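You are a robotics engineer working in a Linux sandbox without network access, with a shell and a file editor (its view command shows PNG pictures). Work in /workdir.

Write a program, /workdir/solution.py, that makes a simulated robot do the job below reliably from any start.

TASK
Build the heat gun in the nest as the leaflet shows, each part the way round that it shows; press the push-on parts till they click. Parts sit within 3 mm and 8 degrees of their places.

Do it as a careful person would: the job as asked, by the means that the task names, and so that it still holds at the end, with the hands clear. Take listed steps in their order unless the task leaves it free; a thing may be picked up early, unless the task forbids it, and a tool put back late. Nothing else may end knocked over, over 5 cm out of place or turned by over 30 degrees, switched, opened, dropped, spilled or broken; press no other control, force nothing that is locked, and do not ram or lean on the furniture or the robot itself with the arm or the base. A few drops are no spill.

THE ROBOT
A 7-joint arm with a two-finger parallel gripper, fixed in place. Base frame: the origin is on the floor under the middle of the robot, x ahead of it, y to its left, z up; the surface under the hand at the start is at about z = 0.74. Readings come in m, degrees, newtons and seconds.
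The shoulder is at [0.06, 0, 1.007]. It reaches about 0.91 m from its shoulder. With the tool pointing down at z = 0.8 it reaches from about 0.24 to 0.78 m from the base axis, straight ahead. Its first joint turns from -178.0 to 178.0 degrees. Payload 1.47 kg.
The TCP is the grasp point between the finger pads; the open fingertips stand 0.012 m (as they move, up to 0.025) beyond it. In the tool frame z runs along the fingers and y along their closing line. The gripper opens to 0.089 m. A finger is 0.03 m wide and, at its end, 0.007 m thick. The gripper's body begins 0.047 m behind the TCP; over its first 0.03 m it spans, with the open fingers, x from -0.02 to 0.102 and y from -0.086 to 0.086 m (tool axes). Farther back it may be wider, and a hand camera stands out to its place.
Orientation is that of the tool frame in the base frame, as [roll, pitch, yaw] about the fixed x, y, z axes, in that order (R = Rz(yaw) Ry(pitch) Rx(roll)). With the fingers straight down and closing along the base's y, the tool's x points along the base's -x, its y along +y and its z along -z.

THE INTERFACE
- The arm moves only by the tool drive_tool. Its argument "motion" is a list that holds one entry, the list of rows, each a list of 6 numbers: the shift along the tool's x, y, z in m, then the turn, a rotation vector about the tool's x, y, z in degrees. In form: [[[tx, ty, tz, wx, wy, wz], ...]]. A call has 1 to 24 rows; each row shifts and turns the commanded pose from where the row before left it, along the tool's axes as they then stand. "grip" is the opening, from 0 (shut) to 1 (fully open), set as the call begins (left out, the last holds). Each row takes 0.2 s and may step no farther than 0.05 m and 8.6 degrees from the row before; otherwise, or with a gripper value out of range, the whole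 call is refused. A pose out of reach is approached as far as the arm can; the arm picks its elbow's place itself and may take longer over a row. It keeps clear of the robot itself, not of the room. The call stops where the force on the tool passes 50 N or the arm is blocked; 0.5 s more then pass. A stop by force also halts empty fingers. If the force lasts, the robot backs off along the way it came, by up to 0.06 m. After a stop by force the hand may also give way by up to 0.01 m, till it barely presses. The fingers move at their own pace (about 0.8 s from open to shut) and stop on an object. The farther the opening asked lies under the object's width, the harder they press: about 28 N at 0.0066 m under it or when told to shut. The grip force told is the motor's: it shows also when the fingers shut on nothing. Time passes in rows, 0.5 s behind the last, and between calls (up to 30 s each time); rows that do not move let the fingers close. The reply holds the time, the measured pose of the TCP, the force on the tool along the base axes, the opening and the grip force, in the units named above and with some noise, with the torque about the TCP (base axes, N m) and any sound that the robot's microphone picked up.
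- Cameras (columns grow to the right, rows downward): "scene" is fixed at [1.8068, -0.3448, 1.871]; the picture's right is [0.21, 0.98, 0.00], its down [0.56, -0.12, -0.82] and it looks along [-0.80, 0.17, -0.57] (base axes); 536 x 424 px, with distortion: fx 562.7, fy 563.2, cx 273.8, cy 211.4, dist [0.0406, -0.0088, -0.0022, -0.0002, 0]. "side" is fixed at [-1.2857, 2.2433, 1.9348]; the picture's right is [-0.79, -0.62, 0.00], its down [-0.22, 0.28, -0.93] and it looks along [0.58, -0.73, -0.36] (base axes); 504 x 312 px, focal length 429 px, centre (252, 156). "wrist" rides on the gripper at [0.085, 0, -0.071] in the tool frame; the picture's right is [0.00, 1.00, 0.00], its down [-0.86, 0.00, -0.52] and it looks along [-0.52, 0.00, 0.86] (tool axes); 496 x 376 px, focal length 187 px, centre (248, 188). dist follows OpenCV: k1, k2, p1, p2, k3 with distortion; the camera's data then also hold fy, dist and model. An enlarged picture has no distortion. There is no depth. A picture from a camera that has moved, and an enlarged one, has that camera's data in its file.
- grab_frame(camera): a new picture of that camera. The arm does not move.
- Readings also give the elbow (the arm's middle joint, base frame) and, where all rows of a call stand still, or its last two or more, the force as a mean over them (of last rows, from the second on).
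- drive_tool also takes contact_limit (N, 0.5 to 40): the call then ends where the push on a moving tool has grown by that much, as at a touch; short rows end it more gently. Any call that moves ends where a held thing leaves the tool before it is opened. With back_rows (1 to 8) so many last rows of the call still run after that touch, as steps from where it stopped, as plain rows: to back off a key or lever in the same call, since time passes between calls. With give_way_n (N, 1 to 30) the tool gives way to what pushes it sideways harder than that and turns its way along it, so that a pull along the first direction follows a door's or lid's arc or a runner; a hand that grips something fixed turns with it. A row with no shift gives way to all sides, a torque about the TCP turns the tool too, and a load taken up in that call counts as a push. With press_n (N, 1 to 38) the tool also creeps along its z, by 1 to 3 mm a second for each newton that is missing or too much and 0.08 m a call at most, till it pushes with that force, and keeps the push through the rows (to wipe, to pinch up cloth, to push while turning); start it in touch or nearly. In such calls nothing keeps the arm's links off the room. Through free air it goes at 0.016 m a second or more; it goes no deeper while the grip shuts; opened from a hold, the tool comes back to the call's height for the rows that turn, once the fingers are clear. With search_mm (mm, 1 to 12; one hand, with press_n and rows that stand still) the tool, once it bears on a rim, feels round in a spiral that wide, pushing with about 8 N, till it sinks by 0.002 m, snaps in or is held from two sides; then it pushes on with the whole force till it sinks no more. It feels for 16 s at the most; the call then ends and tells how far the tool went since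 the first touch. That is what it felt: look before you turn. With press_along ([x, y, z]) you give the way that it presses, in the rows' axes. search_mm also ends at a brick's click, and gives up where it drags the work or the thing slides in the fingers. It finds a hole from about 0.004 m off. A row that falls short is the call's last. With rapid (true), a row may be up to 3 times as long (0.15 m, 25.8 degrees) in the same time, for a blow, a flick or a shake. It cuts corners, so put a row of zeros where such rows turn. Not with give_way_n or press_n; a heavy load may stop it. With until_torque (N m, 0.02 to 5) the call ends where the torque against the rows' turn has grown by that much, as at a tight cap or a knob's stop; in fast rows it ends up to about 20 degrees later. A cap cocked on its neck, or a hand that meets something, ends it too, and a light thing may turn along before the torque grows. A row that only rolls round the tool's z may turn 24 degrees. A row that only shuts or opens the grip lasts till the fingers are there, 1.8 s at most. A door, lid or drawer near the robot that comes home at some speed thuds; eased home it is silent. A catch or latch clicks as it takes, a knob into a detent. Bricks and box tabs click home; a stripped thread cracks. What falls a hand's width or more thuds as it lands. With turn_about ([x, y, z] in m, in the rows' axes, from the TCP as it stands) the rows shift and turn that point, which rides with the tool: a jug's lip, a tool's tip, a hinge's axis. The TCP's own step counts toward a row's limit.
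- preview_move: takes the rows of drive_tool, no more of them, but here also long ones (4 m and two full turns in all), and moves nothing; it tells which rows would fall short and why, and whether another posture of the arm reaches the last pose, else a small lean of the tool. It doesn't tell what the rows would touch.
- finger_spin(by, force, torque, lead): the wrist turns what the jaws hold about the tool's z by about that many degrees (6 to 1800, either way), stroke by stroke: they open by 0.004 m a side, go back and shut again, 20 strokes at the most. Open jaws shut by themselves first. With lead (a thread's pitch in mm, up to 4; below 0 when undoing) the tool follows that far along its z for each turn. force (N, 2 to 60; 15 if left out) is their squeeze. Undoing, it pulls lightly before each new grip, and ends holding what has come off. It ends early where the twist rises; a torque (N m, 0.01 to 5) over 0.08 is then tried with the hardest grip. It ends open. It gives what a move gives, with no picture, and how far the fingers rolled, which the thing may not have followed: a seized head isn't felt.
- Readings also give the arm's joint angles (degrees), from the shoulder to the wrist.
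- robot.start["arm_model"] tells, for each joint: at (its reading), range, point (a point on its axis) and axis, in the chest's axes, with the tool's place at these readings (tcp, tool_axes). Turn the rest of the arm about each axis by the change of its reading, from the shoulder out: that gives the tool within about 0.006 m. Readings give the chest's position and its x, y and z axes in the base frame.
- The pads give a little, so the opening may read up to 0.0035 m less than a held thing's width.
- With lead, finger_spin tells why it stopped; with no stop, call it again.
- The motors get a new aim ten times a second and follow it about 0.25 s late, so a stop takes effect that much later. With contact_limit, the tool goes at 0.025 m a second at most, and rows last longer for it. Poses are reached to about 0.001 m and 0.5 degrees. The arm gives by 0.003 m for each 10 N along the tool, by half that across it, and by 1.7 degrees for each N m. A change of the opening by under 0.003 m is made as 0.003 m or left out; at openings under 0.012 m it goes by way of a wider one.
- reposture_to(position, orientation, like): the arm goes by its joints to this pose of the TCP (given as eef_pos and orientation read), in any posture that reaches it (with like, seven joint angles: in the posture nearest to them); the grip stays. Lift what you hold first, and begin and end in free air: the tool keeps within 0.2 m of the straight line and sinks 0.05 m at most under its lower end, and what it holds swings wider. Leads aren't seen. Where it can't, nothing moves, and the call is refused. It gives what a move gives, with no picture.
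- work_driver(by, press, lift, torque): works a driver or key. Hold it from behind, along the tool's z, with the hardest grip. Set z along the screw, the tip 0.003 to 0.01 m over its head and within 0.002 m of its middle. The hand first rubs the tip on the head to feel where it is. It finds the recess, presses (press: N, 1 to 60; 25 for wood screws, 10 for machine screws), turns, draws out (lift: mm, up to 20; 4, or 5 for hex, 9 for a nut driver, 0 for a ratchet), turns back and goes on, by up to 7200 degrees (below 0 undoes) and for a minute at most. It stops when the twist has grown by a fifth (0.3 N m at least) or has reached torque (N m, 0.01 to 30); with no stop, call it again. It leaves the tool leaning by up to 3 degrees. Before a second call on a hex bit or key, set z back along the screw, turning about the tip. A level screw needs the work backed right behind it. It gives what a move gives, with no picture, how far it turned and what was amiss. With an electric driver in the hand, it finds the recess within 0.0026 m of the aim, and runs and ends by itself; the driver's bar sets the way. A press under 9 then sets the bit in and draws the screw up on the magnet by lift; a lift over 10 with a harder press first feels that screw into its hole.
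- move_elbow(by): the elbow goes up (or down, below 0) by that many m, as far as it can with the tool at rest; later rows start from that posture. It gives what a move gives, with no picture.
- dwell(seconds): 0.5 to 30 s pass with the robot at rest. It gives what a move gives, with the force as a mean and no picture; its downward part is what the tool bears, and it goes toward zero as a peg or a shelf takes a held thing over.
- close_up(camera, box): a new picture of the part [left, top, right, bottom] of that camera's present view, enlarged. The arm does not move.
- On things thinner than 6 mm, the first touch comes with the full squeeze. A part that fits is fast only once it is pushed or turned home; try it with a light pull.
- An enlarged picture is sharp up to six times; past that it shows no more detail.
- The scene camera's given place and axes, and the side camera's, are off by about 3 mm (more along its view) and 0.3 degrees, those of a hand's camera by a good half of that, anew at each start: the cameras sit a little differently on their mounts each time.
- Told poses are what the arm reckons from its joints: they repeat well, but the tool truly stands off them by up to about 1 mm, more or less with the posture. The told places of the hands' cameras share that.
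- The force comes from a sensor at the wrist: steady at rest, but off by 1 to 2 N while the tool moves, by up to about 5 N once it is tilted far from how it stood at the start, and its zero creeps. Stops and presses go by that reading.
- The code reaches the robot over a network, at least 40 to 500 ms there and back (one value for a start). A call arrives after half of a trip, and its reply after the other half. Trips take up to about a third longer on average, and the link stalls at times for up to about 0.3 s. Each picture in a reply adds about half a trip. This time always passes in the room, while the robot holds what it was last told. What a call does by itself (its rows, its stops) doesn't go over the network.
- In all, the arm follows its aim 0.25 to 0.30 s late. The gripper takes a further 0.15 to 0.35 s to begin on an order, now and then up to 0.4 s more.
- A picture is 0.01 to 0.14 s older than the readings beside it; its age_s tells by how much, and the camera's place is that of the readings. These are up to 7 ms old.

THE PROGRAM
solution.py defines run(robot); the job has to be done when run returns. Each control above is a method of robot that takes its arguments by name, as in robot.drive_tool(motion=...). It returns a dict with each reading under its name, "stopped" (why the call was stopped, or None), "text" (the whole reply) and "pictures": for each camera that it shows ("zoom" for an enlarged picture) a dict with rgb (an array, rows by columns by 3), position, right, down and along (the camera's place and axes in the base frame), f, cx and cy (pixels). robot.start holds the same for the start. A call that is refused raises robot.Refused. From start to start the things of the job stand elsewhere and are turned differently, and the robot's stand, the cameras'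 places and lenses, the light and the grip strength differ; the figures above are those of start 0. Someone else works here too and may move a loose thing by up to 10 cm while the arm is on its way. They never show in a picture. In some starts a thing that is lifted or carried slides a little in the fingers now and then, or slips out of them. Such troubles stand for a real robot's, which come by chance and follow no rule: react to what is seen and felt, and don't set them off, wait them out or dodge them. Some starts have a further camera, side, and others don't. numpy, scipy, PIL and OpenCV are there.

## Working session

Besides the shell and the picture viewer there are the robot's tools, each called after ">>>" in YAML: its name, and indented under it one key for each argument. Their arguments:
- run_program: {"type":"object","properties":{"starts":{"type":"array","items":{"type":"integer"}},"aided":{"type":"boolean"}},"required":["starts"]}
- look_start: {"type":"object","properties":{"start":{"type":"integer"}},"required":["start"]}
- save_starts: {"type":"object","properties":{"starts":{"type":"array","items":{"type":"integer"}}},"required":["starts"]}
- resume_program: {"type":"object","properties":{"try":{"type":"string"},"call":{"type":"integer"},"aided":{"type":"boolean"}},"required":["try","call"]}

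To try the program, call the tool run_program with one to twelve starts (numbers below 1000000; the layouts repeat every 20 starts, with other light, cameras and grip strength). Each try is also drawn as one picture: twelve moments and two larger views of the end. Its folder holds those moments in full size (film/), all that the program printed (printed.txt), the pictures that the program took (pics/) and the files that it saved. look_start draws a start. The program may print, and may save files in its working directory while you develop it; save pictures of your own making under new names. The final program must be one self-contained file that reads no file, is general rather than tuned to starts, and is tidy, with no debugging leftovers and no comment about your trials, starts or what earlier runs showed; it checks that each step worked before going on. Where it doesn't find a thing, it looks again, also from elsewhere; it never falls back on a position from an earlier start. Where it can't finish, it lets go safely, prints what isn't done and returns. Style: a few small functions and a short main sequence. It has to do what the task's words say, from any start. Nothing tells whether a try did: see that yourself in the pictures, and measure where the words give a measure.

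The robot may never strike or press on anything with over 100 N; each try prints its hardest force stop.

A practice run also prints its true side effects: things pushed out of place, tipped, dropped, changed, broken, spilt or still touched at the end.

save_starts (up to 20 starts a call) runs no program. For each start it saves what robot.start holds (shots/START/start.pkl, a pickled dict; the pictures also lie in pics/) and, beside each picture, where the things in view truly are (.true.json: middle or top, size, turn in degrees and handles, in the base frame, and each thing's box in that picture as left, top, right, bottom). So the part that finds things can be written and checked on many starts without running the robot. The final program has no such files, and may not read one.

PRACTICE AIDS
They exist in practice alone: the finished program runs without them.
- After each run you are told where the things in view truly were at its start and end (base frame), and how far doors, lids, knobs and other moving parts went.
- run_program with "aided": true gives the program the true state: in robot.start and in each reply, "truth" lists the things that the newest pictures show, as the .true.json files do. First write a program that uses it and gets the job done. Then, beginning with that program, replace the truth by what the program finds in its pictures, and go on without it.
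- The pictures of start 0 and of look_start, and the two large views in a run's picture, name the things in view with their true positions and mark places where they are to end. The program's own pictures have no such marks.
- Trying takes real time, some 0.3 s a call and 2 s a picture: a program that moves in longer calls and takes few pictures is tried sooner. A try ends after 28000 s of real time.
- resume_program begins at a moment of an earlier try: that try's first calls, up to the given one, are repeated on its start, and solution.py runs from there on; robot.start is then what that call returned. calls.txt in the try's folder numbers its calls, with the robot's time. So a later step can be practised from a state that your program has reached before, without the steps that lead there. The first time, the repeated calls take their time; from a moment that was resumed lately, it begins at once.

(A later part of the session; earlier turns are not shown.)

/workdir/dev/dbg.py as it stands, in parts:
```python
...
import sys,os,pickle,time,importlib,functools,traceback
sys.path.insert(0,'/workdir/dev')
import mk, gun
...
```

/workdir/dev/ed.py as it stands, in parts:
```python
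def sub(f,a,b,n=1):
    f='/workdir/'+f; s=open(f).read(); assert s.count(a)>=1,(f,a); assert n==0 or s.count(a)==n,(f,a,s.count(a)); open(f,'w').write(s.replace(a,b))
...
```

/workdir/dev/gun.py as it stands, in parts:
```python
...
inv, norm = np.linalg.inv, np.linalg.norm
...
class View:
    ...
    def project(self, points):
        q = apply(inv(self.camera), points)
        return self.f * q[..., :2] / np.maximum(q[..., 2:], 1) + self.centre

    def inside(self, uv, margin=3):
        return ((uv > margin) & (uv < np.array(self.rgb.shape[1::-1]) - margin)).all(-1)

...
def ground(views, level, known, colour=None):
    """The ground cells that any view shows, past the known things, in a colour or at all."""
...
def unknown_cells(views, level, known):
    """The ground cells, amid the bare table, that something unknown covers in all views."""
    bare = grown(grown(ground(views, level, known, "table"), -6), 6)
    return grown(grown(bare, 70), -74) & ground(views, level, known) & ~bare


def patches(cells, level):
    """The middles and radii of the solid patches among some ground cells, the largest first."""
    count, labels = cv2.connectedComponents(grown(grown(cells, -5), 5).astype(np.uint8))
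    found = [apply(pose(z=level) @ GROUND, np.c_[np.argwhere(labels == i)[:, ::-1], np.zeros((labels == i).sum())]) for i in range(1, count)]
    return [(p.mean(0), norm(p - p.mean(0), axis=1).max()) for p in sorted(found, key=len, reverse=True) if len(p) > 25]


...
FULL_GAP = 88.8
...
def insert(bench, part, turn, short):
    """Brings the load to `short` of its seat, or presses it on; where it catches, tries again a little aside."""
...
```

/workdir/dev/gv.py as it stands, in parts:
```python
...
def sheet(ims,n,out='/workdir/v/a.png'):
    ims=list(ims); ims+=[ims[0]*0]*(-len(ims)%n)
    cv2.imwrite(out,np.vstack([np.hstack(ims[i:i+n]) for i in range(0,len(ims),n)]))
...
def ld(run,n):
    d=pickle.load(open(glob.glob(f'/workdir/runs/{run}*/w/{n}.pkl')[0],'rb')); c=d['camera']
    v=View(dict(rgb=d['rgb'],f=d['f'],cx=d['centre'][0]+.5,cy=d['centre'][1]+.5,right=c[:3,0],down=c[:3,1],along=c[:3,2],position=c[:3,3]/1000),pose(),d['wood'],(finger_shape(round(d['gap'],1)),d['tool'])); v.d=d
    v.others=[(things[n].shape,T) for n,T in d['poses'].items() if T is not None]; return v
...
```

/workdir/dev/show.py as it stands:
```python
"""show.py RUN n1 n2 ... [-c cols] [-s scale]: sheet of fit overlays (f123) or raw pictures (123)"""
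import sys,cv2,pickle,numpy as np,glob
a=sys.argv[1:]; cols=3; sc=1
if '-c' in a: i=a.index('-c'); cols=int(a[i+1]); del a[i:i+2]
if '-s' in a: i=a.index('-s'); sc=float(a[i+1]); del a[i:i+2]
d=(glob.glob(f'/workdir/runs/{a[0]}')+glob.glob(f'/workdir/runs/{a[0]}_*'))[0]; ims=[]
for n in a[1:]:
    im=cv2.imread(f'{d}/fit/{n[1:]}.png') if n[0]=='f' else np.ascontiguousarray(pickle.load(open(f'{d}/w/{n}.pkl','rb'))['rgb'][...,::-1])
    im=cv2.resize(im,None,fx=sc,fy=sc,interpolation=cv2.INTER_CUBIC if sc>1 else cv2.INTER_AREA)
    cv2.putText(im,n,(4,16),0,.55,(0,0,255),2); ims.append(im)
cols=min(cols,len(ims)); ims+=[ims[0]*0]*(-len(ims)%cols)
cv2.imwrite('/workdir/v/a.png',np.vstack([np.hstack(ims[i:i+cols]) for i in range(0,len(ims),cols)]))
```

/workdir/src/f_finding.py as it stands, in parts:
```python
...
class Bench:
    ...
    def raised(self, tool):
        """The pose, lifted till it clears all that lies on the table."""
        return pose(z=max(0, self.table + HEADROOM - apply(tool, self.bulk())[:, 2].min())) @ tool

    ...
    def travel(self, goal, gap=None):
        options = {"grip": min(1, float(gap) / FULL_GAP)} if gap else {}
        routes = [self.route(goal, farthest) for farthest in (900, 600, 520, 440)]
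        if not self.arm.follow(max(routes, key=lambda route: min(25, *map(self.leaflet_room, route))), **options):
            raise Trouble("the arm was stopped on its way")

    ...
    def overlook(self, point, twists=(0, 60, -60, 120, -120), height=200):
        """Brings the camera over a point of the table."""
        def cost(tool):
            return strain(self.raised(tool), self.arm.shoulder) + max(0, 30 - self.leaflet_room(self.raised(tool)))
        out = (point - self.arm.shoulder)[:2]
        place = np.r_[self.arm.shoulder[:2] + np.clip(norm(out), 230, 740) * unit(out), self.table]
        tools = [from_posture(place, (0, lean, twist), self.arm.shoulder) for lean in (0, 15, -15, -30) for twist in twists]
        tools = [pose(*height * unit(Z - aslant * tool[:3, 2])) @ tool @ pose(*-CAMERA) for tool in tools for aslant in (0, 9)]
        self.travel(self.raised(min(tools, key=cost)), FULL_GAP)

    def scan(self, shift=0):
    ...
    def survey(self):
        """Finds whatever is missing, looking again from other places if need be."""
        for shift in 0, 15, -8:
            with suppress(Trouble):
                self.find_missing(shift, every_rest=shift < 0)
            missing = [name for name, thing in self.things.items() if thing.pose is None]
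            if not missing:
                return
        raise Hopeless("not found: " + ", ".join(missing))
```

```bash
cd /workdir; grep -n -B12 -A6 "recover the arm was stopped" runs/039_start14/log.txt | cut -c1-420; grep -n -B3 "arm was stopped" runs/038*/log.txt | cut -c1-420 | head -30
```

```text
2030-  #1207 t2707 15r [-53.6 -54.4 1.4] {'grip': 1} -> [264.9 -121.3 887.7] F[0.4 -0.1 0.9] M[0.00 0.09 -0.02] J[42 38 -32 70] g88.8/0 
2031-     lack(gun) [-0.52 0.73 0.20] [-0.10 0.00 0.23]
2032-  #1210 t2710 5r [-2.5 0.0 19.9] {'grip': 1} -> [262.7 -119.9 868.3] F[0.5 -0.1 0.6] M[-0.01 0.09 -0.02] J[45 40 -32 66] g88.8/0 
2033-     lack(gun) [-0.19 0.50 -0.39] [-0.10 0.00 0.40]
2034-  search capacitor 1211 0.62 [338.3 -161.4 753.9]
2035-  search capacitor 1211 0.59 [338.7 -161.8 752.9]
2036-  search capacitor 1211 0.42 [333.5 -165.3 745.9]
2037-  search capacitor 1211 0.77 [338.2 -161.3 754.0]
2038-  #1212 t2720 18r [-14.2 -188.9 0.3] {'grip': 1} -> [277.8 64.3 868.3] F[0.3 -0.2 0.6] M[0.00 0.07 -0.02] J[61 67 -60 115] g88.8/0 
2039-     lack(gun) [0.31 -0.92 -0.38] [0.00 -0.20 -0.35]
2040-  #1214 t2722 8r [23.9 -54.2 0.2] {'grip': 1} -> [280.6 119.1 868.0] F[0.3 0.3 0.9] M[-0.05 0.10 -0.02] J[61 73 -64 124] g88.8/0 out of reach, approached as far as the arm can: row 6 (row 6: the arm would meet the robot's body; short by 0.005 m and 1.0 degrees)
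2041-     lack(gun) [-4.15 -0.51 -0.07] [0.20 0.30 -0.84]
2042:  !! recover the arm was stopped on its way
2043- > recover 
2044-  #1215 t2723 1r [0.0 -0.0 0.0] {'grip': 1} -> [280.7 118.3 867.9] F[0.3 -0.3 0.7] M[0.02 0.08 -0.02] J[61 73 -64 124] g88.8/0 
2045-  #1216 t2724 1r [0.0 -0.0 0.0]  -> [280.7 118.3 867.9] F[0.4 -0.2 0.7] M[0.01 0.09 -0.02] J[61 73 -64 124] g88.8/0 
2046-  #1217 t2729 21r [-19.8 249.9 -19.7] {'grip': 1} -> [264.9 -120.8 887.5] F[0.6 -0.1 0.6] M[-0.02 0.12 -0.02] J[58 59 -54 98] g88.8/0 
2047-     lack(gun) [0.01 0.71 0.40] [-0.20 -0.00 -0.17]
2048-  #1220 t2733 5r [-2.2 0.3 19.8] {'grip': 1} -> [262.2 -120.7 868.2] F[0.6 -0.1 0.6] M[-0.01 0.12 -0.02] J[61 62 -54 97] g88.8/0 
runs/038_start14/log.txt-320-     lack(gun) [0.64 0.38 -0.01] [0.44 0.10 -0.07]
runs/038_start14/log.txt-321-  #281 t612 9r [126.8 -52.1 36.4] {'grip': 1} -> [636.5 -563.4 865.7] F[0.1 -1.0 -0.3] M[0.12 0.03 0.02] J[-23 24 -6 60] g88.4/0 out of reach, approached as far as the arm can: row 4 (row 4: the arm is stretched; short by 0.016 m and 4.0 degrees)
runs/038_start14/log.txt-322-     lack(gun) [32.75 90.98 -0.07] [0.76 -21.39 -2.52]
runs/038_start14/log.txt:323:  !! recover the arm was stopped on its way
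--
runs/038_start14/log.txt-334-     lack(gun) [0.29 0.21 0.57] [0.10 -0.00 0.17]
runs/038_start14/log.txt-335-  #293 t633 9r [127.0 -53.8 36.7] {'grip': 1} -> [637.2 -563.2 866.5] F[0.2 -1.1 -0.4] M[0.15 0.04 0.01] J[-20 21 -4 62] g88.4/0 out of reach, approached as far as the arm can: row 4 (row 4: the arm is stretched; short by 0.016 m and 3.0 degrees)
runs/038_start14/log.txt-336-     lack(gun) [33.16 89.53 -0.86] [0.82 -21.39 -2.30]
runs/038_start14/log.txt:337:  !! recover the arm was stopped on its way
--
runs/038_start14/log.txt-346-     lack(gun) [-0.52 0.32 -0.23] [0.10 0.00 -0.18]
runs/038_start14/log.txt-347-  #303 t652 9r [127.9 -53.3 37.2] {'grip': 1} -> [635.4 -564.6 865.2] F[0.6 -0.8 0.0] M[0.12 0.10 -0.01] J[-10 10 -3 59] g88.4/0 out of reach, approached as far as the arm can: row 4 (row 4: the arm is stretched; short by 0.017 m and 4.0 degrees)
runs/038_start14/log.txt-348-     lack(gun) [31.84 91.92 0.41] [0.48 -21.50 -2.55]
runs/038_start14/log.txt:349:  !! recover the arm was stopped on its way
--
runs/038_start14/log.txt-358-     lack(gun) [0.32 0.20 -0.23] [0.33 0.00 -0.06]
runs/038_start14/log.txt-359-  #313 t670 9r [123.7 -49.2 35.6] {'grip': 1} -> [638.7 -563.7 865.1] F[0.1 -1.0 -1.4] M[0.10 0.01 0.01] J[-10 11 -2 61] g88.4/0 out of reach, approached as far as the arm can: row 4 (row 4: the arm is stretched; short by 0.017 m and 4.0 degrees)
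runs/038_start14/log.txt-360-     lack(gun) [32.62 88.63 0.49] [0.69 -21.69 -2.58]
runs/038_start14/log.txt:361:  !! recover the arm was stopped on its way
--
runs/038_start14/log.txt-370-     lack(gun) [0.15 0.56 -0.71] [0.08 0.10 -0.14]
runs/038_start14/log.txt-371-  #323 t688 9r [124.0 -52.9 36.0] {'grip': 1} -> [637.2 -565.1 867.0] F[0.4 -1.0 -0.1] M[0.13 0.06 0.00] J[-13 13 -3 59] g88.4/0 out of reach, approached as far as the arm can: row 4 (row 4: the arm is stretched; short by 0.017 m and 4.0 degrees)
runs/038_start14/log.txt-372-     lack(gun) [30.58 90.27 -1.44] [0.70 -21.89 -2.62]
runs/038_start14/log.txt:373:  !! recover the arm was stopped on its way
--
runs/038_start14/log.txt-384-     lack(gun) [0.14 0.41 0.51] [0.09 0.20 0.19]
runs/038_start14/log.txt-385-  #335 t709 9r [130.5 -54.4 37.4] {'grip': 1} -> [634.7 -563.4 865.9] F[0.6 -0.9 0.1] M[0.12 0.09 0.00] J[-14 15 -4 60] g88.4/0 out of reach, approached as far as the arm can: row 4 (row 4: the arm is stretched; short by 0.016 m and 3.0 degrees)
runs/038_start14/log.txt-386-     lack(gun) [33.41 92.80 -0.22] [0.34 -21.00 -2.33]
runs/038_start14/log.txt:387:  !! recover the arm was stopped on its way
--
```

```bash
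cd /workdir; cat > /tmp/e.py <<'E'
import sys; sys.path.insert(0,'/workdir/dev')
from ed import *
sub('src/f_finding.py','np.clip(norm(out), 230, 740)','np.clip(norm(out), 260, 740)')
sub('src/f_finding.py','''        self.travel(self.raised(min(tools, key=cost)), FULL_GAP)
''','''        with suppress(Trouble):
            self.travel(self.raised(min(tools, key=cost)), FULL_GAP)
''')
sub('src/f_finding.py','"""Brings the camera over a point of the table."""','"""Brings the camera over a point of the table, or as near as the arm can."""')
E
python /tmp/e.py; cat dev/mk.py; python -c "
import sys; sys.path.insert(0,'/workdir/dev')
import dbg"
```

```text
"""concatenate src/*.py -> dev/gun.py"""
import glob
open('/workdir/dev/gun.py','w').write(''.join(open(f).read() for f in sorted(glob.glob('/workdir/src/*.py'))))
```

>>> run_program:
  starts: [29,32,34,35,36,37,38,39]

```text
start 29: the program ran to its end; ended at 1519 s after 778 calls; force stops 0; side effects: none; picture: runs/040_start29/film.png
truly, at the start (base frame, m): lower housing half middle [0.387, -0.228, 0.758], turned -91.0 degrees; air grille middle [0.564, -0.403, 0.774], turned -2.0 degrees; vane ring middle [0.561, -0.447, 0.774], turned -5.0 degrees; heater cartridge middle [0.63, -0.39, 0.772], turned -9.0 degrees; fan motor middle [0.531, -0.215, 0.767], turned -126.0 degrees; ceramic cutout middle [0.39, 0.162, 0.754], turned 6.0 degrees; trigger switch middle [0.624, 0.004, 0.754], turned 144.0 degrees; speed board middle [0.291, 0.342, 0.754], turned 4.0 degrees; block capacitor middle [0.537, 0.131, 0.754], turned -170.0 degrees; mains inlet middle [0.442, 0.152, 0.755], turned 52.0 degrees; trigger middle [0.262, 0.094, 0.751], turned 98.0 degrees; fan wheel middle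 [0.622, -0.137, 0.748], turned 67.0 degrees; upper housing half middle [0.546, 0.346, 0.759], turned 73.0 degrees; heat shield middle [0.567, -0.336, 0.778], turned -93.0 degrees; spot nozzle middle [0.386, -0.444, 0.755], turned -162.0 degrees; grip pad middle [0.573, -0.562, 0.745], turned -56.0 degrees
truly, at the end (base frame, m): lower housing half middle [0.443, 0.005, 0.783], turned -90.0 degrees; trigger middle [0.442, 0.004, 0.793], turned -101.0 degrees; upper housing half middle [0.443, 0.005, 0.813], turned -90.0 degrees; heat shield middle [0.513, -0.097, 0.793], turned 166.0 degrees; spot nozzle middle [0.513, -0.15, 0.792], turned 0.0 degrees; grip pad middle [0.426, 0.027, 0.819], turned 90.0 degrees; heat knob middle [0.514, 0.024, 0.83], turned 180.0 degrees; leaflet middle [0.795, -0.08, 0.873], turned -94.0 degrees

start 32: the program ran to its end; ended at 1434 s after 644 calls; force stops 0; side effects: none; picture: runs/040_start32/film.png
truly, at the start (base frame, m): lower housing half middle [0.431, -0.129, 0.758], turned -89.0 degrees; air grille middle [0.621, -0.321, 0.774], turned 8.0 degrees; vane ring middle [0.627, -0.365, 0.774], turned 5.0 degrees; heater cartridge middle [0.685, -0.296, 0.772], turned 2.0 degrees; fan motor middle [0.568, -0.152, 0.767], turned -168.0 degrees; ceramic cutout middle [0.413, 0.466, 0.754], turned -40.0 degrees; trigger switch middle [0.363, 0.288, 0.754], turned -97.0 degrees; speed board middle [0.445, 0.562, 0.754], turned 115.0 degrees; block capacitor middle [0.334, 0.109, 0.754], turned -58.0 degrees; mains inlet middle [0.721, 0.216, 0.755], turned 154.0 degrees; trigger middle [0.403, 0.39, 0.751], turned -44.0 degrees; fan wheel middle [0.668, -0.458, 0.748], turned 92.0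 degrees; upper housing half middle [0.622, 0.484, 0.759], turned 171.0 degrees; heat shield middle [0.613, -0.254, 0.778], turned -83.0 degrees; spot nozzle middle [0.667, -0.131, 0.755], turned 120.0 degrees; grip pad middle [0.464, -0.407, 0.745], turned 73.0 degrees
truly, at the end (base frame, m): lower housing half middle [0.495, 0.104, 0.783], turned -90.0 degrees; air grille middle [0.567, 0.192, 0.793], turned -179.0 degrees; heater cartridge middle [0.566, 0.023, 0.794], turned 6.0 degrees; trigger middle [0.494, 0.103, 0.793], turned -103.0 degrees; upper housing half middle [0.495, 0.104, 0.813], turned -90.0 degrees; heat shield middle [0.566, 0.002, 0.793], turned 39.0 degrees; spot nozzle middle [0.566, -0.051, 0.792], turned 0.0 degrees; grip pad middle [0.478, 0.126, 0.819], turned 90.0 degrees; heat knob middle [0.566, 0.124, 0.83], turned 51.0 degrees; leaflet middle [0.859, 0.059, 0.873], turned -90.0 degrees

start 34: the program ran to its end; ended at 1635 s after 733 calls; force stops 0; side effects: none; picture: runs/040_start34/film.png
truly, at the start (base frame, m): lower housing half middle [0.582, -0.239, 0.758], turned 1.0 degrees; air grille middle [0.611, -0.483, 0.774], turned 21.0 degrees; vane ring middle [0.626, -0.525, 0.774], turned 18.0 degrees; heater cartridge middle [0.668, -0.445, 0.772], turned 14.0 degrees; fan motor middle [0.416, -0.304, 0.767], turned 49.0 degrees; ceramic cutout middle [0.425, 0.132, 0.754], turned -63.0 degrees; trigger switch middle [0.437, 0.34, 0.754], turned -7.0 degrees; speed board middle [0.675, 0.006, 0.754], turned 178.0 degrees; block capacitor middle [0.339, -0.164, 0.754], turned 129.0 degrees; mains inlet middle [0.537, 0.133, 0.755], turned -129.0 degrees; trigger middle [0.627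, 0.139, 0.751], turned -24.0 degrees; fan wheel middle [0.464, -0.507, 0.748], turned -169.0 degrees; upper housing half middle [0.588, 0.33, 0.759], turned -172.0 degrees; heat shield middle [0.589, -0.42, 0.778], turned -70.0 degrees; spot nozzle middle [0.456, -0.413, 0.755], turned -75.0 degrees; grip pad middle [0.397, -0.413, 0.745], turned 5.0 degrees
truly, at the end (base frame, m): lower housing half middle [0.494, -0.045, 0.783], turned -90.0 degrees; air grille middle [0.563, 0.043, 0.793], turned -179.0 degrees; vane ring middle [0.564, -0.049, 0.793], turned -180.0 degrees; heater cartridge middle [0.565, -0.127, 0.794], turned 8.0 degrees; fan motor middle [0.564, -0.014, 0.793], turned 0.0 degrees; ceramic cutout middle [0.523, -0.035, 0.792], turned -105.0 degrees; trigger switch middle [0.5, -0.021, 0.792], turned 75.0 degrees; speed board middle [0.462, -0.019, 0.792], turned -105.0 degrees; block capacitor middle [0.434, -0.011, 0.792], turned 75.0 degrees; mains inlet middle [0.413, -0.006, 0.793], turned -105.0 degrees; trigger middle [0.492, -0.046, 0.793], turned -104.0 degrees; fan wheel middle [0.564, 0.01, 0.793], turned -180.0 degrees; upper housing half middle [0.494, -0.045, 0.813], turned -90.0 degrees; heat shield middle [0.564, -0.147, 0.793], turned 81.0 degrees; spot nozzle middle [0.564, -0.2, 0.792], turned 0.0 degrees; grip pad middle [0.477, -0.023, 0.819], turned 90.0 degrees

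start 35: the program ran to its end; ended at 1298 s after 641 calls; force stops 0; side effects: none; picture: runs/040_start35/film.png
truly, at the start (base frame, m): lower housing half middle [0.37, -0.13, 0.758], turned -93.0 degrees; air grille middle [0.555, -0.334, 0.774], turned 12.0 degrees; vane ring middle [0.563, -0.377, 0.774], turned 9.0 degrees; heater cartridge middle [0.616, -0.305, 0.772], turned 5.0 degrees; fan motor middle [0.343, -0.266, 0.767], turned -7.0 degrees; ceramic cutout middle [0.599, 0.228, 0.754], turned 179.0 degrees; trigger switch middle [0.33, 0.31, 0.754], turned -125.0 degrees; speed board middle [0.475, 0.606, 0.754], turned 124.0 degrees; block capacitor middle [0.27, 0.413, 0.754], turned -151.0 degrees; mains inlet middle [0.377, 0.391, 0.755], turned 164.0 degrees; trigger middle [0.421, 0.518, 0.751], turned -115.0 degrees; fan wheel middle [0.611, 0.082, 0.748], turned 76.0 degrees; upper housing half middle [0.595, 0.421, 0.759], turned 86.0 degrees; heat shield middle [0.542, -0.268, 0.778], turned -79.0 degrees; spot nozzle middle [0.651, -0.136, 0.755], turned 109.0 degrees; grip pad middle [0.435, -0.367, 0.745], turned -111.0 degrees
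truly, at the end (base frame, m): lower housing half middle [0.444, 0.104, 0.783], turned -90.0 degrees; trigger middle [0.443, 0.104, 0.793], turned -102.0 degrees; upper housing half middle [0.445, 0.104, 0.813], turned -90.0 degrees; heat shield middle [0.515, 0.002, 0.793], turned 139.0 degrees; spot nozzle middle [0.515, -0.051, 0.792], turned 0.0 degrees; grip pad middle [0.427, 0.126, 0.819], turned -90.0 degrees; heat knob middle [0.515, 0.124, 0.83], turned 19.0 degrees; leaflet middle [0.821, 0.081, 0.873], turned -93.0 degrees

start 36: the program ran to its end; ended at 1320 s after 646 calls; force stops 0; side effects: none; picture: runs/040_start36/film.png
truly, at the start (base frame, m): lower housing half middle [0.372, -0.125, 0.758], turned -96.0 degrees; air grille middle [0.629, -0.262, 0.774], turned -25.0 degrees; vane ring middle [0.609, -0.302, 0.774], turned -28.0 degrees; heater cartridge middle [0.696, -0.277, 0.772], turned -32.0 degrees; fan motor middle [0.285, -0.272, 0.767], turned 9.0 degrees; ceramic cutout middle [0.377, 0.297, 0.754], turned 59.0 degrees; trigger switch middle [0.312, 0.359, 0.754], turned 132.0 degrees; speed board middle [0.573, 0.295, 0.754], turned 112.0 degrees; block capacitor middle [0.475, 0.558, 0.754], turned 105.0 degrees; mains inlet middle [0.62, 0.103, 0.755], turned 144.0 degrees; trigger middle [0.26, 0.124, 0.751], turned -40.0 degrees; fan wheel middle [0.539, -0.073, 0.748], turned -145.0 degrees; upper housing half middle [0.485, 0.424, 0.759], turned -90.0 degrees; heat shield middle [0.659, -0.202, 0.778], turned -116.0 degrees; spot nozzle middle [0.477, -0.281, 0.755], turned -67.0 degrees; grip pad middle [0.324, -0.348, 0.745], turned -108.0 degrees
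truly, at the end (base frame, m): lower housing half middle [0.444, 0.104, 0.783], turned -90.0 degrees; air grille middle [0.515, 0.192, 0.793], turned -178.0 degrees; heater cartridge middle [0.514, 0.022, 0.794], turned 173.0 degrees; trigger middle [0.442, 0.103, 0.793], turned -103.0 degrees; upper housing half middle [0.444, 0.104, 0.813], turned -90.0 degrees; heat shield middle [0.514, 0.002, 0.793], turned 55.0 degrees; spot nozzle middle [0.514, -0.051, 0.792], turned 0.0 degrees; grip pad middle [0.426, 0.126, 0.819], turned -91.0 degrees; heat knob middle [0.514, 0.123, 0.83], turned 101.0 degrees; leaflet middle [0.793, 0.159, 0.873], turned -91.0 degrees

start 37: the program ran to its end; ended at 769 s after 354 calls; force stops 0; side effects: none; picture: runs/040_start37/film.png
truly, at the start (base frame, m): lower housing half middle [0.416, -0.119, 0.758], turned -92.0 degrees; heater cartridge middle [0.694, -0.293, 0.772], turned 3.0 degrees; fan motor middle [0.67, 0.072, 0.767], turned 52.0 degrees; ceramic cutout middle [0.329, 0.309, 0.754], turned 172.0 degrees; trigger switch middle [0.394, 0.399, 0.754], turned -75.0 degrees; speed board middle [0.327, 0.042, 0.754], turned -155.0 degrees; block capacitor middle [0.392, 0.451, 0.754], turned -127.0 degrees; mains inlet middle [0.475, 0.274, 0.755], turned 112.0 degrees; trigger middle [0.679, 0.168, 0.751], turned -27.0 degrees; upper housing half middle [0.575, 0.463, 0.759], turned 140.0 degrees; heat shield middle [0.621, -0.253, 0.778], turned -81.0 degrees
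truly, at the end (base frame, m): air grille middle [0.63, -0.319, 0.774], turned 121.0 degrees; fan wheel middle [0.214, 0.057, 0.054], turned 176.0 degrees; heat shield middle [0.621, -0.253, 0.778], turned -94.0 degrees; spot nozzle middle [0.435, -0.325, 0.755], turned 21.0 degrees; grip pad middle [0.512, -0.433, 0.745], turned -164.0 degrees
Stopped: not found: fan wheel. Not fitted: fan wheel, air grille, trigger, switch, board, cutout, inlet, capacitor, upper half, heat shield, nozzle, knob, grip pad

start 38: the program ran to its end; ended at 1317 s after 648 calls; force stops 0; side effects: none; picture: runs/040_start38/film.png
truly, at the start (base frame, m): lower housing half middle [0.402, -0.16, 0.758], turned -88.0 degrees; heater cartridge middle [0.672, -0.291, 0.772], turned 7.0 degrees; fan motor middle [0.624, -0.04, 0.767], turned -5.0 degrees; ceramic cutout middle [0.391, 0.287, 0.754], turned 101.0 degrees; trigger switch middle [0.38, 0.212, 0.754], turned 102.0 degrees; speed board middle [0.612, 0.174, 0.754], turned 164.0 degrees; block capacitor middle [0.501, 0.255, 0.754], turned -179.0 degrees; mains inlet middle [0.318, 0.376, 0.755], turned -174.0 degrees; trigger middle [0.308, -0.02, 0.751], turned -78.0 degrees; upper housing half middle [0.565, 0.412, 0.759], turned 160.0 degrees; heat shield middle [0.597, -0.257, 0.778], turned -77.0 degrees; leaflet middle [0.789, 0.05, 0.873], turned -86.0 degrees
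truly, at the end (base frame, m): lower housing half middle [0.444, 0.054, 0.783], turned -90.0 degrees; heater cartridge middle [0.514, -0.027, 0.794], turned 171.0 degrees; trigger middle [0.442, 0.054, 0.793], turned -102.0 degrees; upper housing half middle [0.444, 0.055, 0.813], turned -90.0 degrees; heat shield middle [0.515, -0.048, 0.793], turned 147.0 degrees; spot nozzle middle [0.515, -0.1, 0.792], turned 0.0 degrees; grip pad middle [0.426, 0.077, 0.819], turned 90.0 degrees; heat knob middle [0.514, 0.074, 0.83], turned -114.0 degrees; leaflet middle [0.789, 0.05, 0.873], turned -86.0 degrees

start 39: the program ran to its end; ended at 321 s after 167 calls; force stops 0; side effects: none; picture: runs/040_start39/film.png
truly, at the start (base frame, m): lower housing half middle [0.467, -0.098, 0.758], turned -91.0 degrees; air grille middle [0.648, -0.291, 0.774], turned 1.0 degrees; vane ring middle [0.648, -0.335, 0.774], turned -2.0 degrees; heater cartridge middle [0.714, -0.274, 0.772], turned -5.0 degrees; fan motor middle [0.847, -0.172, 0.767], turned -49.0 degrees; ceramic cutout middle [0.448, 0.299, 0.754], turned -7.0 degrees; trigger switch middle [0.418, 0.456, 0.754], turned -24.0 degrees; speed board middle [0.705, 0.24, 0.754], turned -116.0 degrees; block capacitor middle [0.495, 0.436, 0.754], turned 41.0 degrees; mains inlet middle [0.618, 0.273, 0.755], turned -164.0 degrees; trigger middle [0.507, 0.328, 0.751], turned -131.0 degrees; fan wheel middle [0.668, -0.054, 0.748], turned -136.0 degrees; upper housing half middle [0.714, 0.484, 0.759], turned 96.0 degrees; heat shield middle [0.648, -0.224, 0.778], turned -90.0 degrees; spot nozzle middle [0.546, -0.343, 0.755], turned 133.0 degrees; grip pad middle [0.425, -0.302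, 0.745], turned -111.0 degrees
truly, at the end (base frame, m): lower housing half middle [0.467, -0.098, 0.758], turned -91.0 degrees; vane ring middle [0.648, -0.335, 0.774], turned -2.0 degrees; heater cartridge middle [0.714, -0.274, 0.772], turned -5.0 degrees; fan motor middle [0.847, -0.172, 0.767], turned -49.0 degrees; ceramic cutout middle [0.448, 0.299, 0.754], turned -7.0 degrees; trigger switch middle [0.418, 0.456, 0.754], turned -24.0 degrees; speed board middle [0.705, 0.24, 0.754], turned -116.0 degrees; block capacitor middle [0.495, 0.436, 0.754], turned 41.0 degrees; mains inlet middle [0.618, 0.273, 0.755], turned -164.0 degrees; trigger middle [0.507, 0.328, 0.751], turned -131.0 degrees; fan wheel middle [0.668, -0.054, 0.748], turned -136.0 degrees; upper housing half middle [0.714, 0.484, 0.759], turned 96.0 degrees; heat shield middle [0.648, -0.224, 0.778], turned -90.0 degrees; spot nozzle middle [0.546, -0.343, 0.755], turned 133.0 degrees; grip pad middle [0.425, -0.302, 0.745], turned -111.0 degrees; parts rest middle [0.676, -0.276, 0.751], turned -90.0 degrees
Stopped: not found: motor. Not fitted: lower half, heater, vane ring, motor, fan wheel, air grille, trigger, switch, board, cutout, inlet, capacitor, upper half, heat shield, nozzle, knob, grip pad
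```

```bash
cd /workdir; for s in 29 32 34 35 36 37 38 39; do echo == $s; grep -E "!! (build_in|fit|recover|find|survey|look|check|drive_home)|CRASH|== end" runs/040_start$s/log.txt | cut -c1-200 ; done; grep -n "search motor" runs/040_start39/log.txt; grep -n -E "search|calib" runs/040_start39/log.txt | head -20
```

```text
== 29
  !! build_in the motor is not where it was
  !! build_in the nozzle does not go in
== end real 2229s cpu 433s
== 32
== end real 2052s cpu 407s
== 34
  !! build_in the fan wheel is not where it was
  !! build_in the fan wheel is not where it was
== end real 2209s cpu 505s
== 35
== end real 1881s cpu 395s
== 36
== end real 1921s cpu 376s
== 37
  !! build_in the fan wheel is not where it was
  !! build_in the fan wheel is not where it was
== end real 1468s cpu 325s
== 38
== end real 1942s cpu 406s
== 39
== end real 819s cpu 173s
78:search motor 73 0.45 [667.4 -54.3 758.9]
82:search motor 75 0.31 [702.5 238.1 758.9]
12:search leaflet 21 0.72 [896.9 95.8 837.2]
15:search leaflet 21 0.40 [465.4 54.7 837.2]
24:search nest 16 0.59 [552.3 120.1 748.5]
27:search nest 16 0.59 [552.3 120.1 748.5]
30:search nest 21 0.68 [551.0 120.4 748.5]
33:search lower half 21 0.48 [488.7 -86.0 752.2]
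36:search lower half 16 0.30 [691.1 464.8 752.2]
39:search upper half 16 0.58 [677.9 471.3 752.3]
42:search full rack 26 0.68 [673.8 -266.3 762.4]
58:calibrated nest [614.85 198.91 793.86 -0.08 -0.01 -89.96] mount [-0.25 1.19 0.91 0.09 0.01 0.03] [0.69 0.66 0.68 0.72 0.70 0.68 0.72 0.70 0.72 0.69 0.69 0.73] [0.56 0.57 0.57 0.60]
62:search knob 63 0.69 [548.7 -416.4 746.8]
65:search switch 65 0.35 [410.4 -289.0 754.2]
66:search cutout 65 0.39 [407.1 -295.8 753.9]
67:search inlet 65 0.40 [406.1 -291.2 754.9]
68:search grip pad 65 0.64 [424.0 -301.8 745.2]
71:search nozzle 67 0.49 [538.8 -350.5 758.9]
78:search motor 73 0.45 [667.4 -54.3 758.9]
79:search fan wheel 73 0.83 [667.3 -54.3 747.7]
82:search motor 75 0.31 [702.5 238.1 758.9]
83:search switch 75 0.32 [706.7 238.3 754.2]
```

View /workdir/runs/040_start39/film.png

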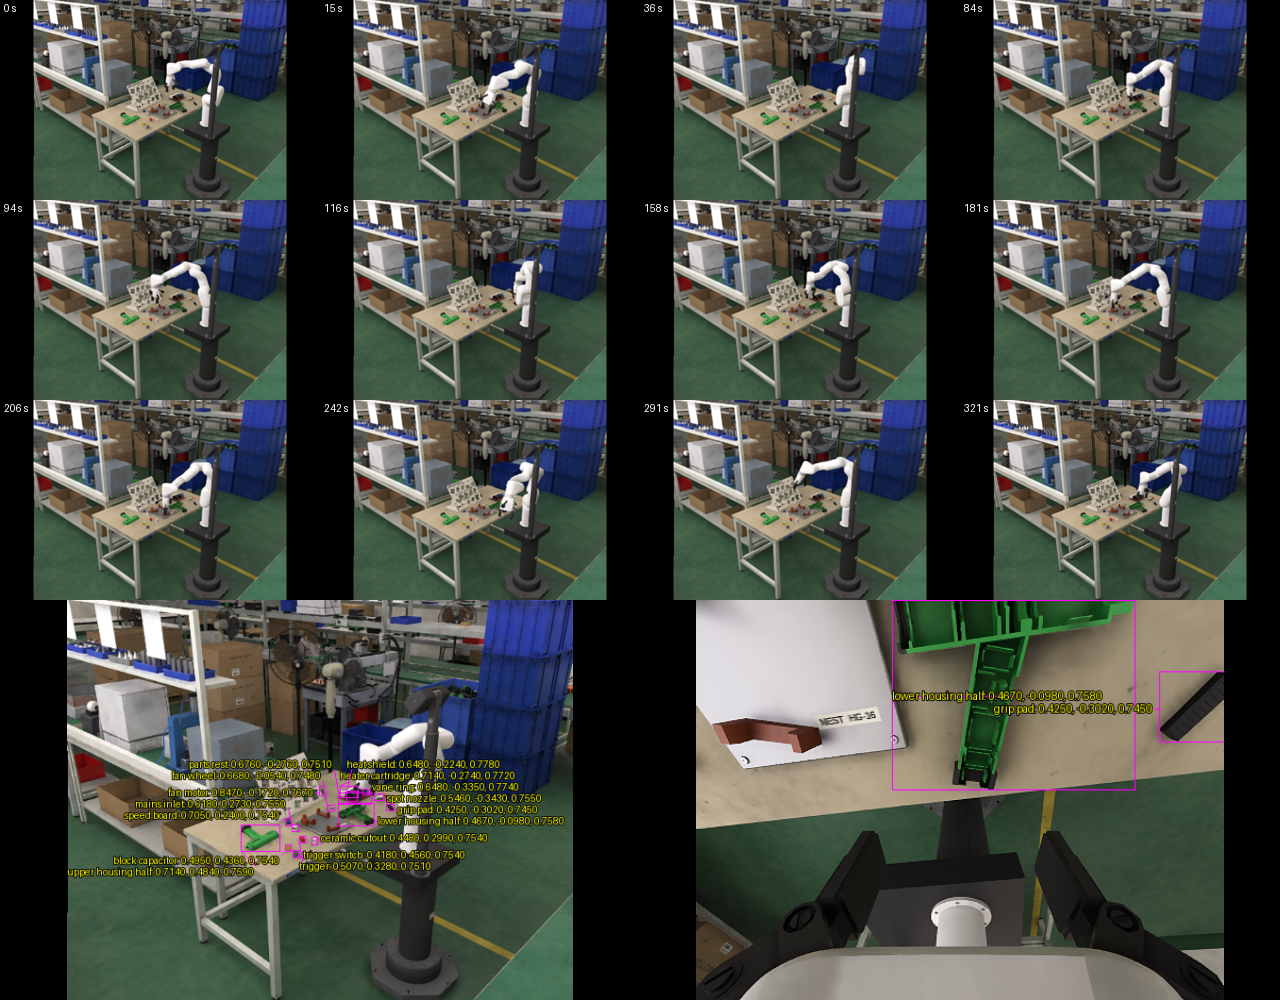

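```bash
cd /workdir; cat > /tmp/t.py <<'E'
import sys; sys.path.insert(0,'/workdir/dev')
from gv import *
import os
ns=sorted(int(os.path.basename(f)[:-4]) for f in glob.glob('/workdir/runs/040_start39/w/*.pkl'))
print(ns)
last=ld('040_start39',ns[-1]); wood=last.wood; known=last.others
vs=[]
for n in ns:
    if n>45: break
    v=ld('040_start39',n); v.wood=wood; v.n=n
    if v.f>190: vs.append(v)
P=np.array([847,-172,760.])
ims=[]
for v in vs:
    uv=v.project(P)
    if v.inside(uv): 
        im=np.ascontiguousarray(v.rgb[...,::-1]); cv2.circle(im,tuple(uv.astype(int)),30,(0,0,255),1); ims.append(im); print(v.n)
lev=740
bare=ground(vs,lev,known,'table'); un=unknown_cells(vs,lev,known); al=ground(vs,lev,known)
m=np.dstack([bare*255,un*255,al*120]).astype('uint8')[400:776+200,300:796]
ims.append(cv2.resize(m,(496,376)))
sheet(ims,2)
print(patches(un,lev))
E
python /tmp/t.py
```

```text
[6, 7, 8, 9, 11, 12, 13, 14, 16, 17, 18, 19, 21, 22, 23, 24, 26, 27, 28, 29, 31, 32, 33, 34, 36, 37, 38, 39, 42, 43, 44, 45, 47, 48, 49, 50, 52, 53, 54, 55, 57, 58, 59, 60, 63, 65, 67, 69, 71, 73, 75, 77, 79, 81, 83, 85, 87, 89, 90, 91, 92, 94, 95, 96, 97, 99, 100, 101, 102, 104, 105, 106, 107, 109, 110, 111, 112, 114, 115, 116, 117, 119, 120, 121, 122, 124, 126, 128, 129, 130, 131, 133, 134, 135, 136, 138, 139, 140, 141, 143, 144, 145, 146, 148, 149, 150, 151, 153, 154, 155, 156, 158, 159, 160, 161, 164, 166]
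24
29
45
[(array([ 853.91, -172.14,  740.  ]), np.float64(16.54826399723896)), (array([487.61, -54.61, 740.  ]), np.float64(8.33025778154522)), (array([748., 427., 740.]), np.float64(5.385164807134504))]
```

View /workdir/v/a.png

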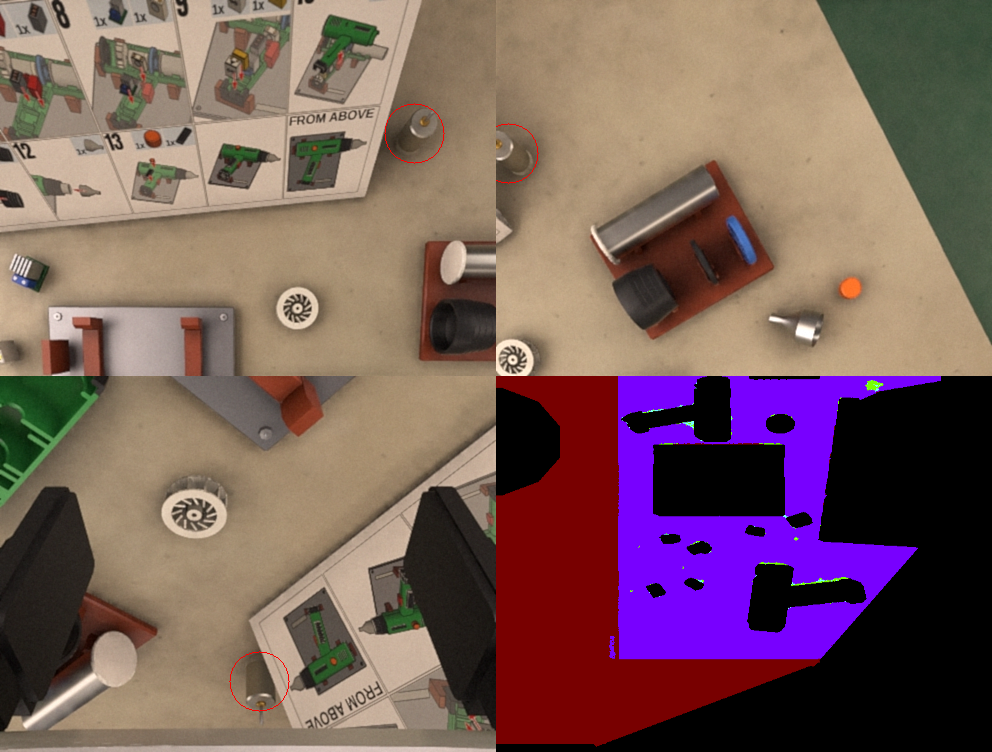

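```bash
cd /workdir; sed -n 58,80p runs/040_start39/log.txt | cut -c1-330; tail -22 runs/040_start39/log.txt | cut -c1-330; python dev/show.py 040_start39 69 71 124 126 164 166 -c 3
```

```text
calibrated nest [614.85 198.91 793.86 -0.08 -0.01 -89.96] mount [-0.25 1.19 0.91 0.09 0.01 0.03] [0.69 0.66 0.68 0.72 0.70 0.68 0.72 0.70 0.72 0.69 0.69 0.73] [0.56 0.57 0.57 0.60]
#61 t103 24r [415.0 92.7 24.4] {'grip': 1} -> [548.3 -270.7 873.9] F[-0.3 0.6 -0.2] M[-0.09 -0.04 0.00] J[-9 5 21 54] g88.7/0 
#62 t105 7r [26.2 108.3 5.8] {'grip': 1} -> [485.0 -364.3 867.8] F[-0.4 0.2 -0.3] M[-0.02 -0.05 -0.01] J[-11 5 -3 54] g88.7/0 
   lack(gun) [-0.25 -0.19 0.06] [-0.10 0.20 -0.19]
search knob 63 0.69 [548.7 -416.4 746.8]
#64 t116 9r [-170.0 -3.7 0.3] {'grip': 1} -> [358.2 -250.8 867.7] F[-0.2 0.2 -0.2] M[-0.02 -0.02 0.00] J[-12 -2 2 45] g88.7/0 
   lack(gun) [0.07 -0.16 0.16] [-0.10 0.20 -0.19]
search switch 65 0.35 [410.4 -289.0 754.2]
search cutout 65 0.39 [407.1 -295.8 753.9]
search inlet 65 0.40 [406.1 -291.2 754.9]
search grip pad 65 0.64 [424.0 -301.8 745.2]
#66 t129 8r [121.0 -34.0 -0.3] {'grip': 1} -> [473.5 -299.6 868.3] F[-0.2 0.4 -0.1] M[-0.05 -0.01 -0.01] J[-10 3 -2 50] g88.7/0 
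   lack(gun) [0.20 0.21 -0.44] [-0.10 -0.00 -0.06]
search nozzle 67 0.49 [538.8 -350.5 758.9]
#68 t143 12r [137.6 -244.5 0.4] {'grip': 1} -> [699.0 -137.6 867.4] F[-0.1 0.4 -0.4] M[-0.05 0.00 -0.01] J[-0 -0 -0 64] g88.7/0 
   lack(gun) [1.32 0.96 0.46] [0.20 -0.20 0.27]
#70 t147 13r [-308.9 -42.1 -0.8] {'grip': 1} -> [402.9 -43.8 867.8] F[-0.2 0.5 -0.2] M[-0.08 -0.02 0.00] J[1 0 -0 44] g88.7/0 
   lack(gun) [0.04 -0.02 0.06] [0.10 -0.20 0.03]
#72 t158 10r [182.0 -16.6 0.3] {'grip': 1} -> [585.8 -47.3 867.5] F[-0.2 0.7 -0.3] M[-0.10 -0.01 -0.01] J[2 -1 1 51] g88.7/0 
   lack(gun) [0.47 -0.18 0.36] [-0.10 -0.10 0.01]
search motor 73 0.45 [667.4 -54.3 758.9]
search fan wheel 73 0.83 [667.3 -54.3 747.7]
#74 t170 12r [69.3 -254.9 0.2] {'grip': 1} -> [625.8 211.8 868.2] F[-0.3 0.6 0.0] M[-0.09 -0.02 -0.01] J[12 -7 4 59] g88.7/0 
#127 t283 21r [-91.9 -541.0 -222.2] {'grip': 1} -> [135.5 529.1 1068.0] F[-0.3 0.2 -0.2] M[-0.01 -0.03 -0.03] J[31 7 -5 46] g88.7/0 
   lack(gun) [0.54 -1.26 0.76] [0.04 0.40 -0.09]
#132 t287 13r [-7.6 278.9 -3.8] {'grip': 1} -> [389.0 420.8 1068.0] F[-0.5 0.6 -0.2] M[-0.06 -0.06 -0.06] J[17 3 -2 45] g88.7/0 
   lack(gun) [0.18 -0.68 0.70] [0.26 0.10 0.09]
#137 t291 13r [-7.8 279.2 -3.1] {'grip': 1} -> [554.4 200.0 1068.0] F[-0.2 0.3 -0.4] M[-0.01 -0.03 -0.02] J[3 1 -1 45] g88.7/0 
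   lack(gun) [0.07 0.27 0.72] [-0.28 0.20 0.18]
#142 t295 13r [-7.7 279.1 -4.4] {'grip': 1} -> [587.8 -74.2 1068.5] F[-0.3 0.4 -0.2] M[-0.05 -0.03 -0.03] J[-11 -2 2 45] g88.7/0 
   lack(gun) [-0.12 0.39 0.19] [-0.12 -0.00 -0.18]
#147 t298 13r [-6.8 279.0 -3.8] {'grip': 1} -> [479.4 -328.0 1068.4] F[-0.3 0.3 0.0] M[-0.04 -0.03 0.00] J[-24 -6 4 45] g88.7/0 
   lack(gun) [0.19 0.87 0.27] [-0.06 -0.10 -0.09]
#152 t302 13r [-6.9 278.8 -3.6] {'grip': 1} -> [259.4 -494.0 1067.7] F[-0.3 0.2 -0.4] M[-0.05 -0.04 0.01] J[-41 -11 8 46] g88.7/0 
   lack(gun) [0.36 0.39 0.99] [-0.06 -0.00 -0.09]
#157 t306 13r [-6.9 278.9 -3.9] {'grip': 1} -> [-14.9 -527.1 1068.7] F[-0.1 0.3 0.0] M[-0.02 0.00 -0.01] J[-53 -17 12 46] g88.7/0 
   lack(gun) [0.82 0.61 -0.05] [-0.14 -0.20 0.09]
#162 t315 24r [37.9 -772.9 192.5] {'grip': 1} -> [650.4 -248.6 892.3] F[-0.2 0.0 0.5] M[0.00 -0.03 0.01] J[-22 15 -8 62] g88.7/0 
#163 t316 6r [10.9 -116.8 24.6] {'grip': 1} -> [699.8 -141.9 867.3] F[-0.3 0.5 0.0] M[-0.04 -0.02 -0.01] J[-17 13 -7 66] g88.7/0 
   lack(gun) [-0.43 -0.35 0.56] [-0.20 -0.10 -0.02]
#165 t320 13r [-310.9 -44.2 -0.4] {'grip': 1} -> [401.3 -43.1 867.3] F[-0.4 0.3 -0.2] M[-0.03 -0.04 0.00] J[-19 -7 6 45] g88.7/0 
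   lack(gun) [0.22 0.37 0.56] [-0.10 -0.00 -0.25]
> stand_clear 
 #167 t321 2r [0.0 -0.0 -40.0]  -> [401.3 -43.0 907.5] F[-0.3 0.2 -0.2] M[-0.02 -0.02 -0.01] J[-18 -8 7 53] g88.7/0 
== end real 819s cpu 173s
```

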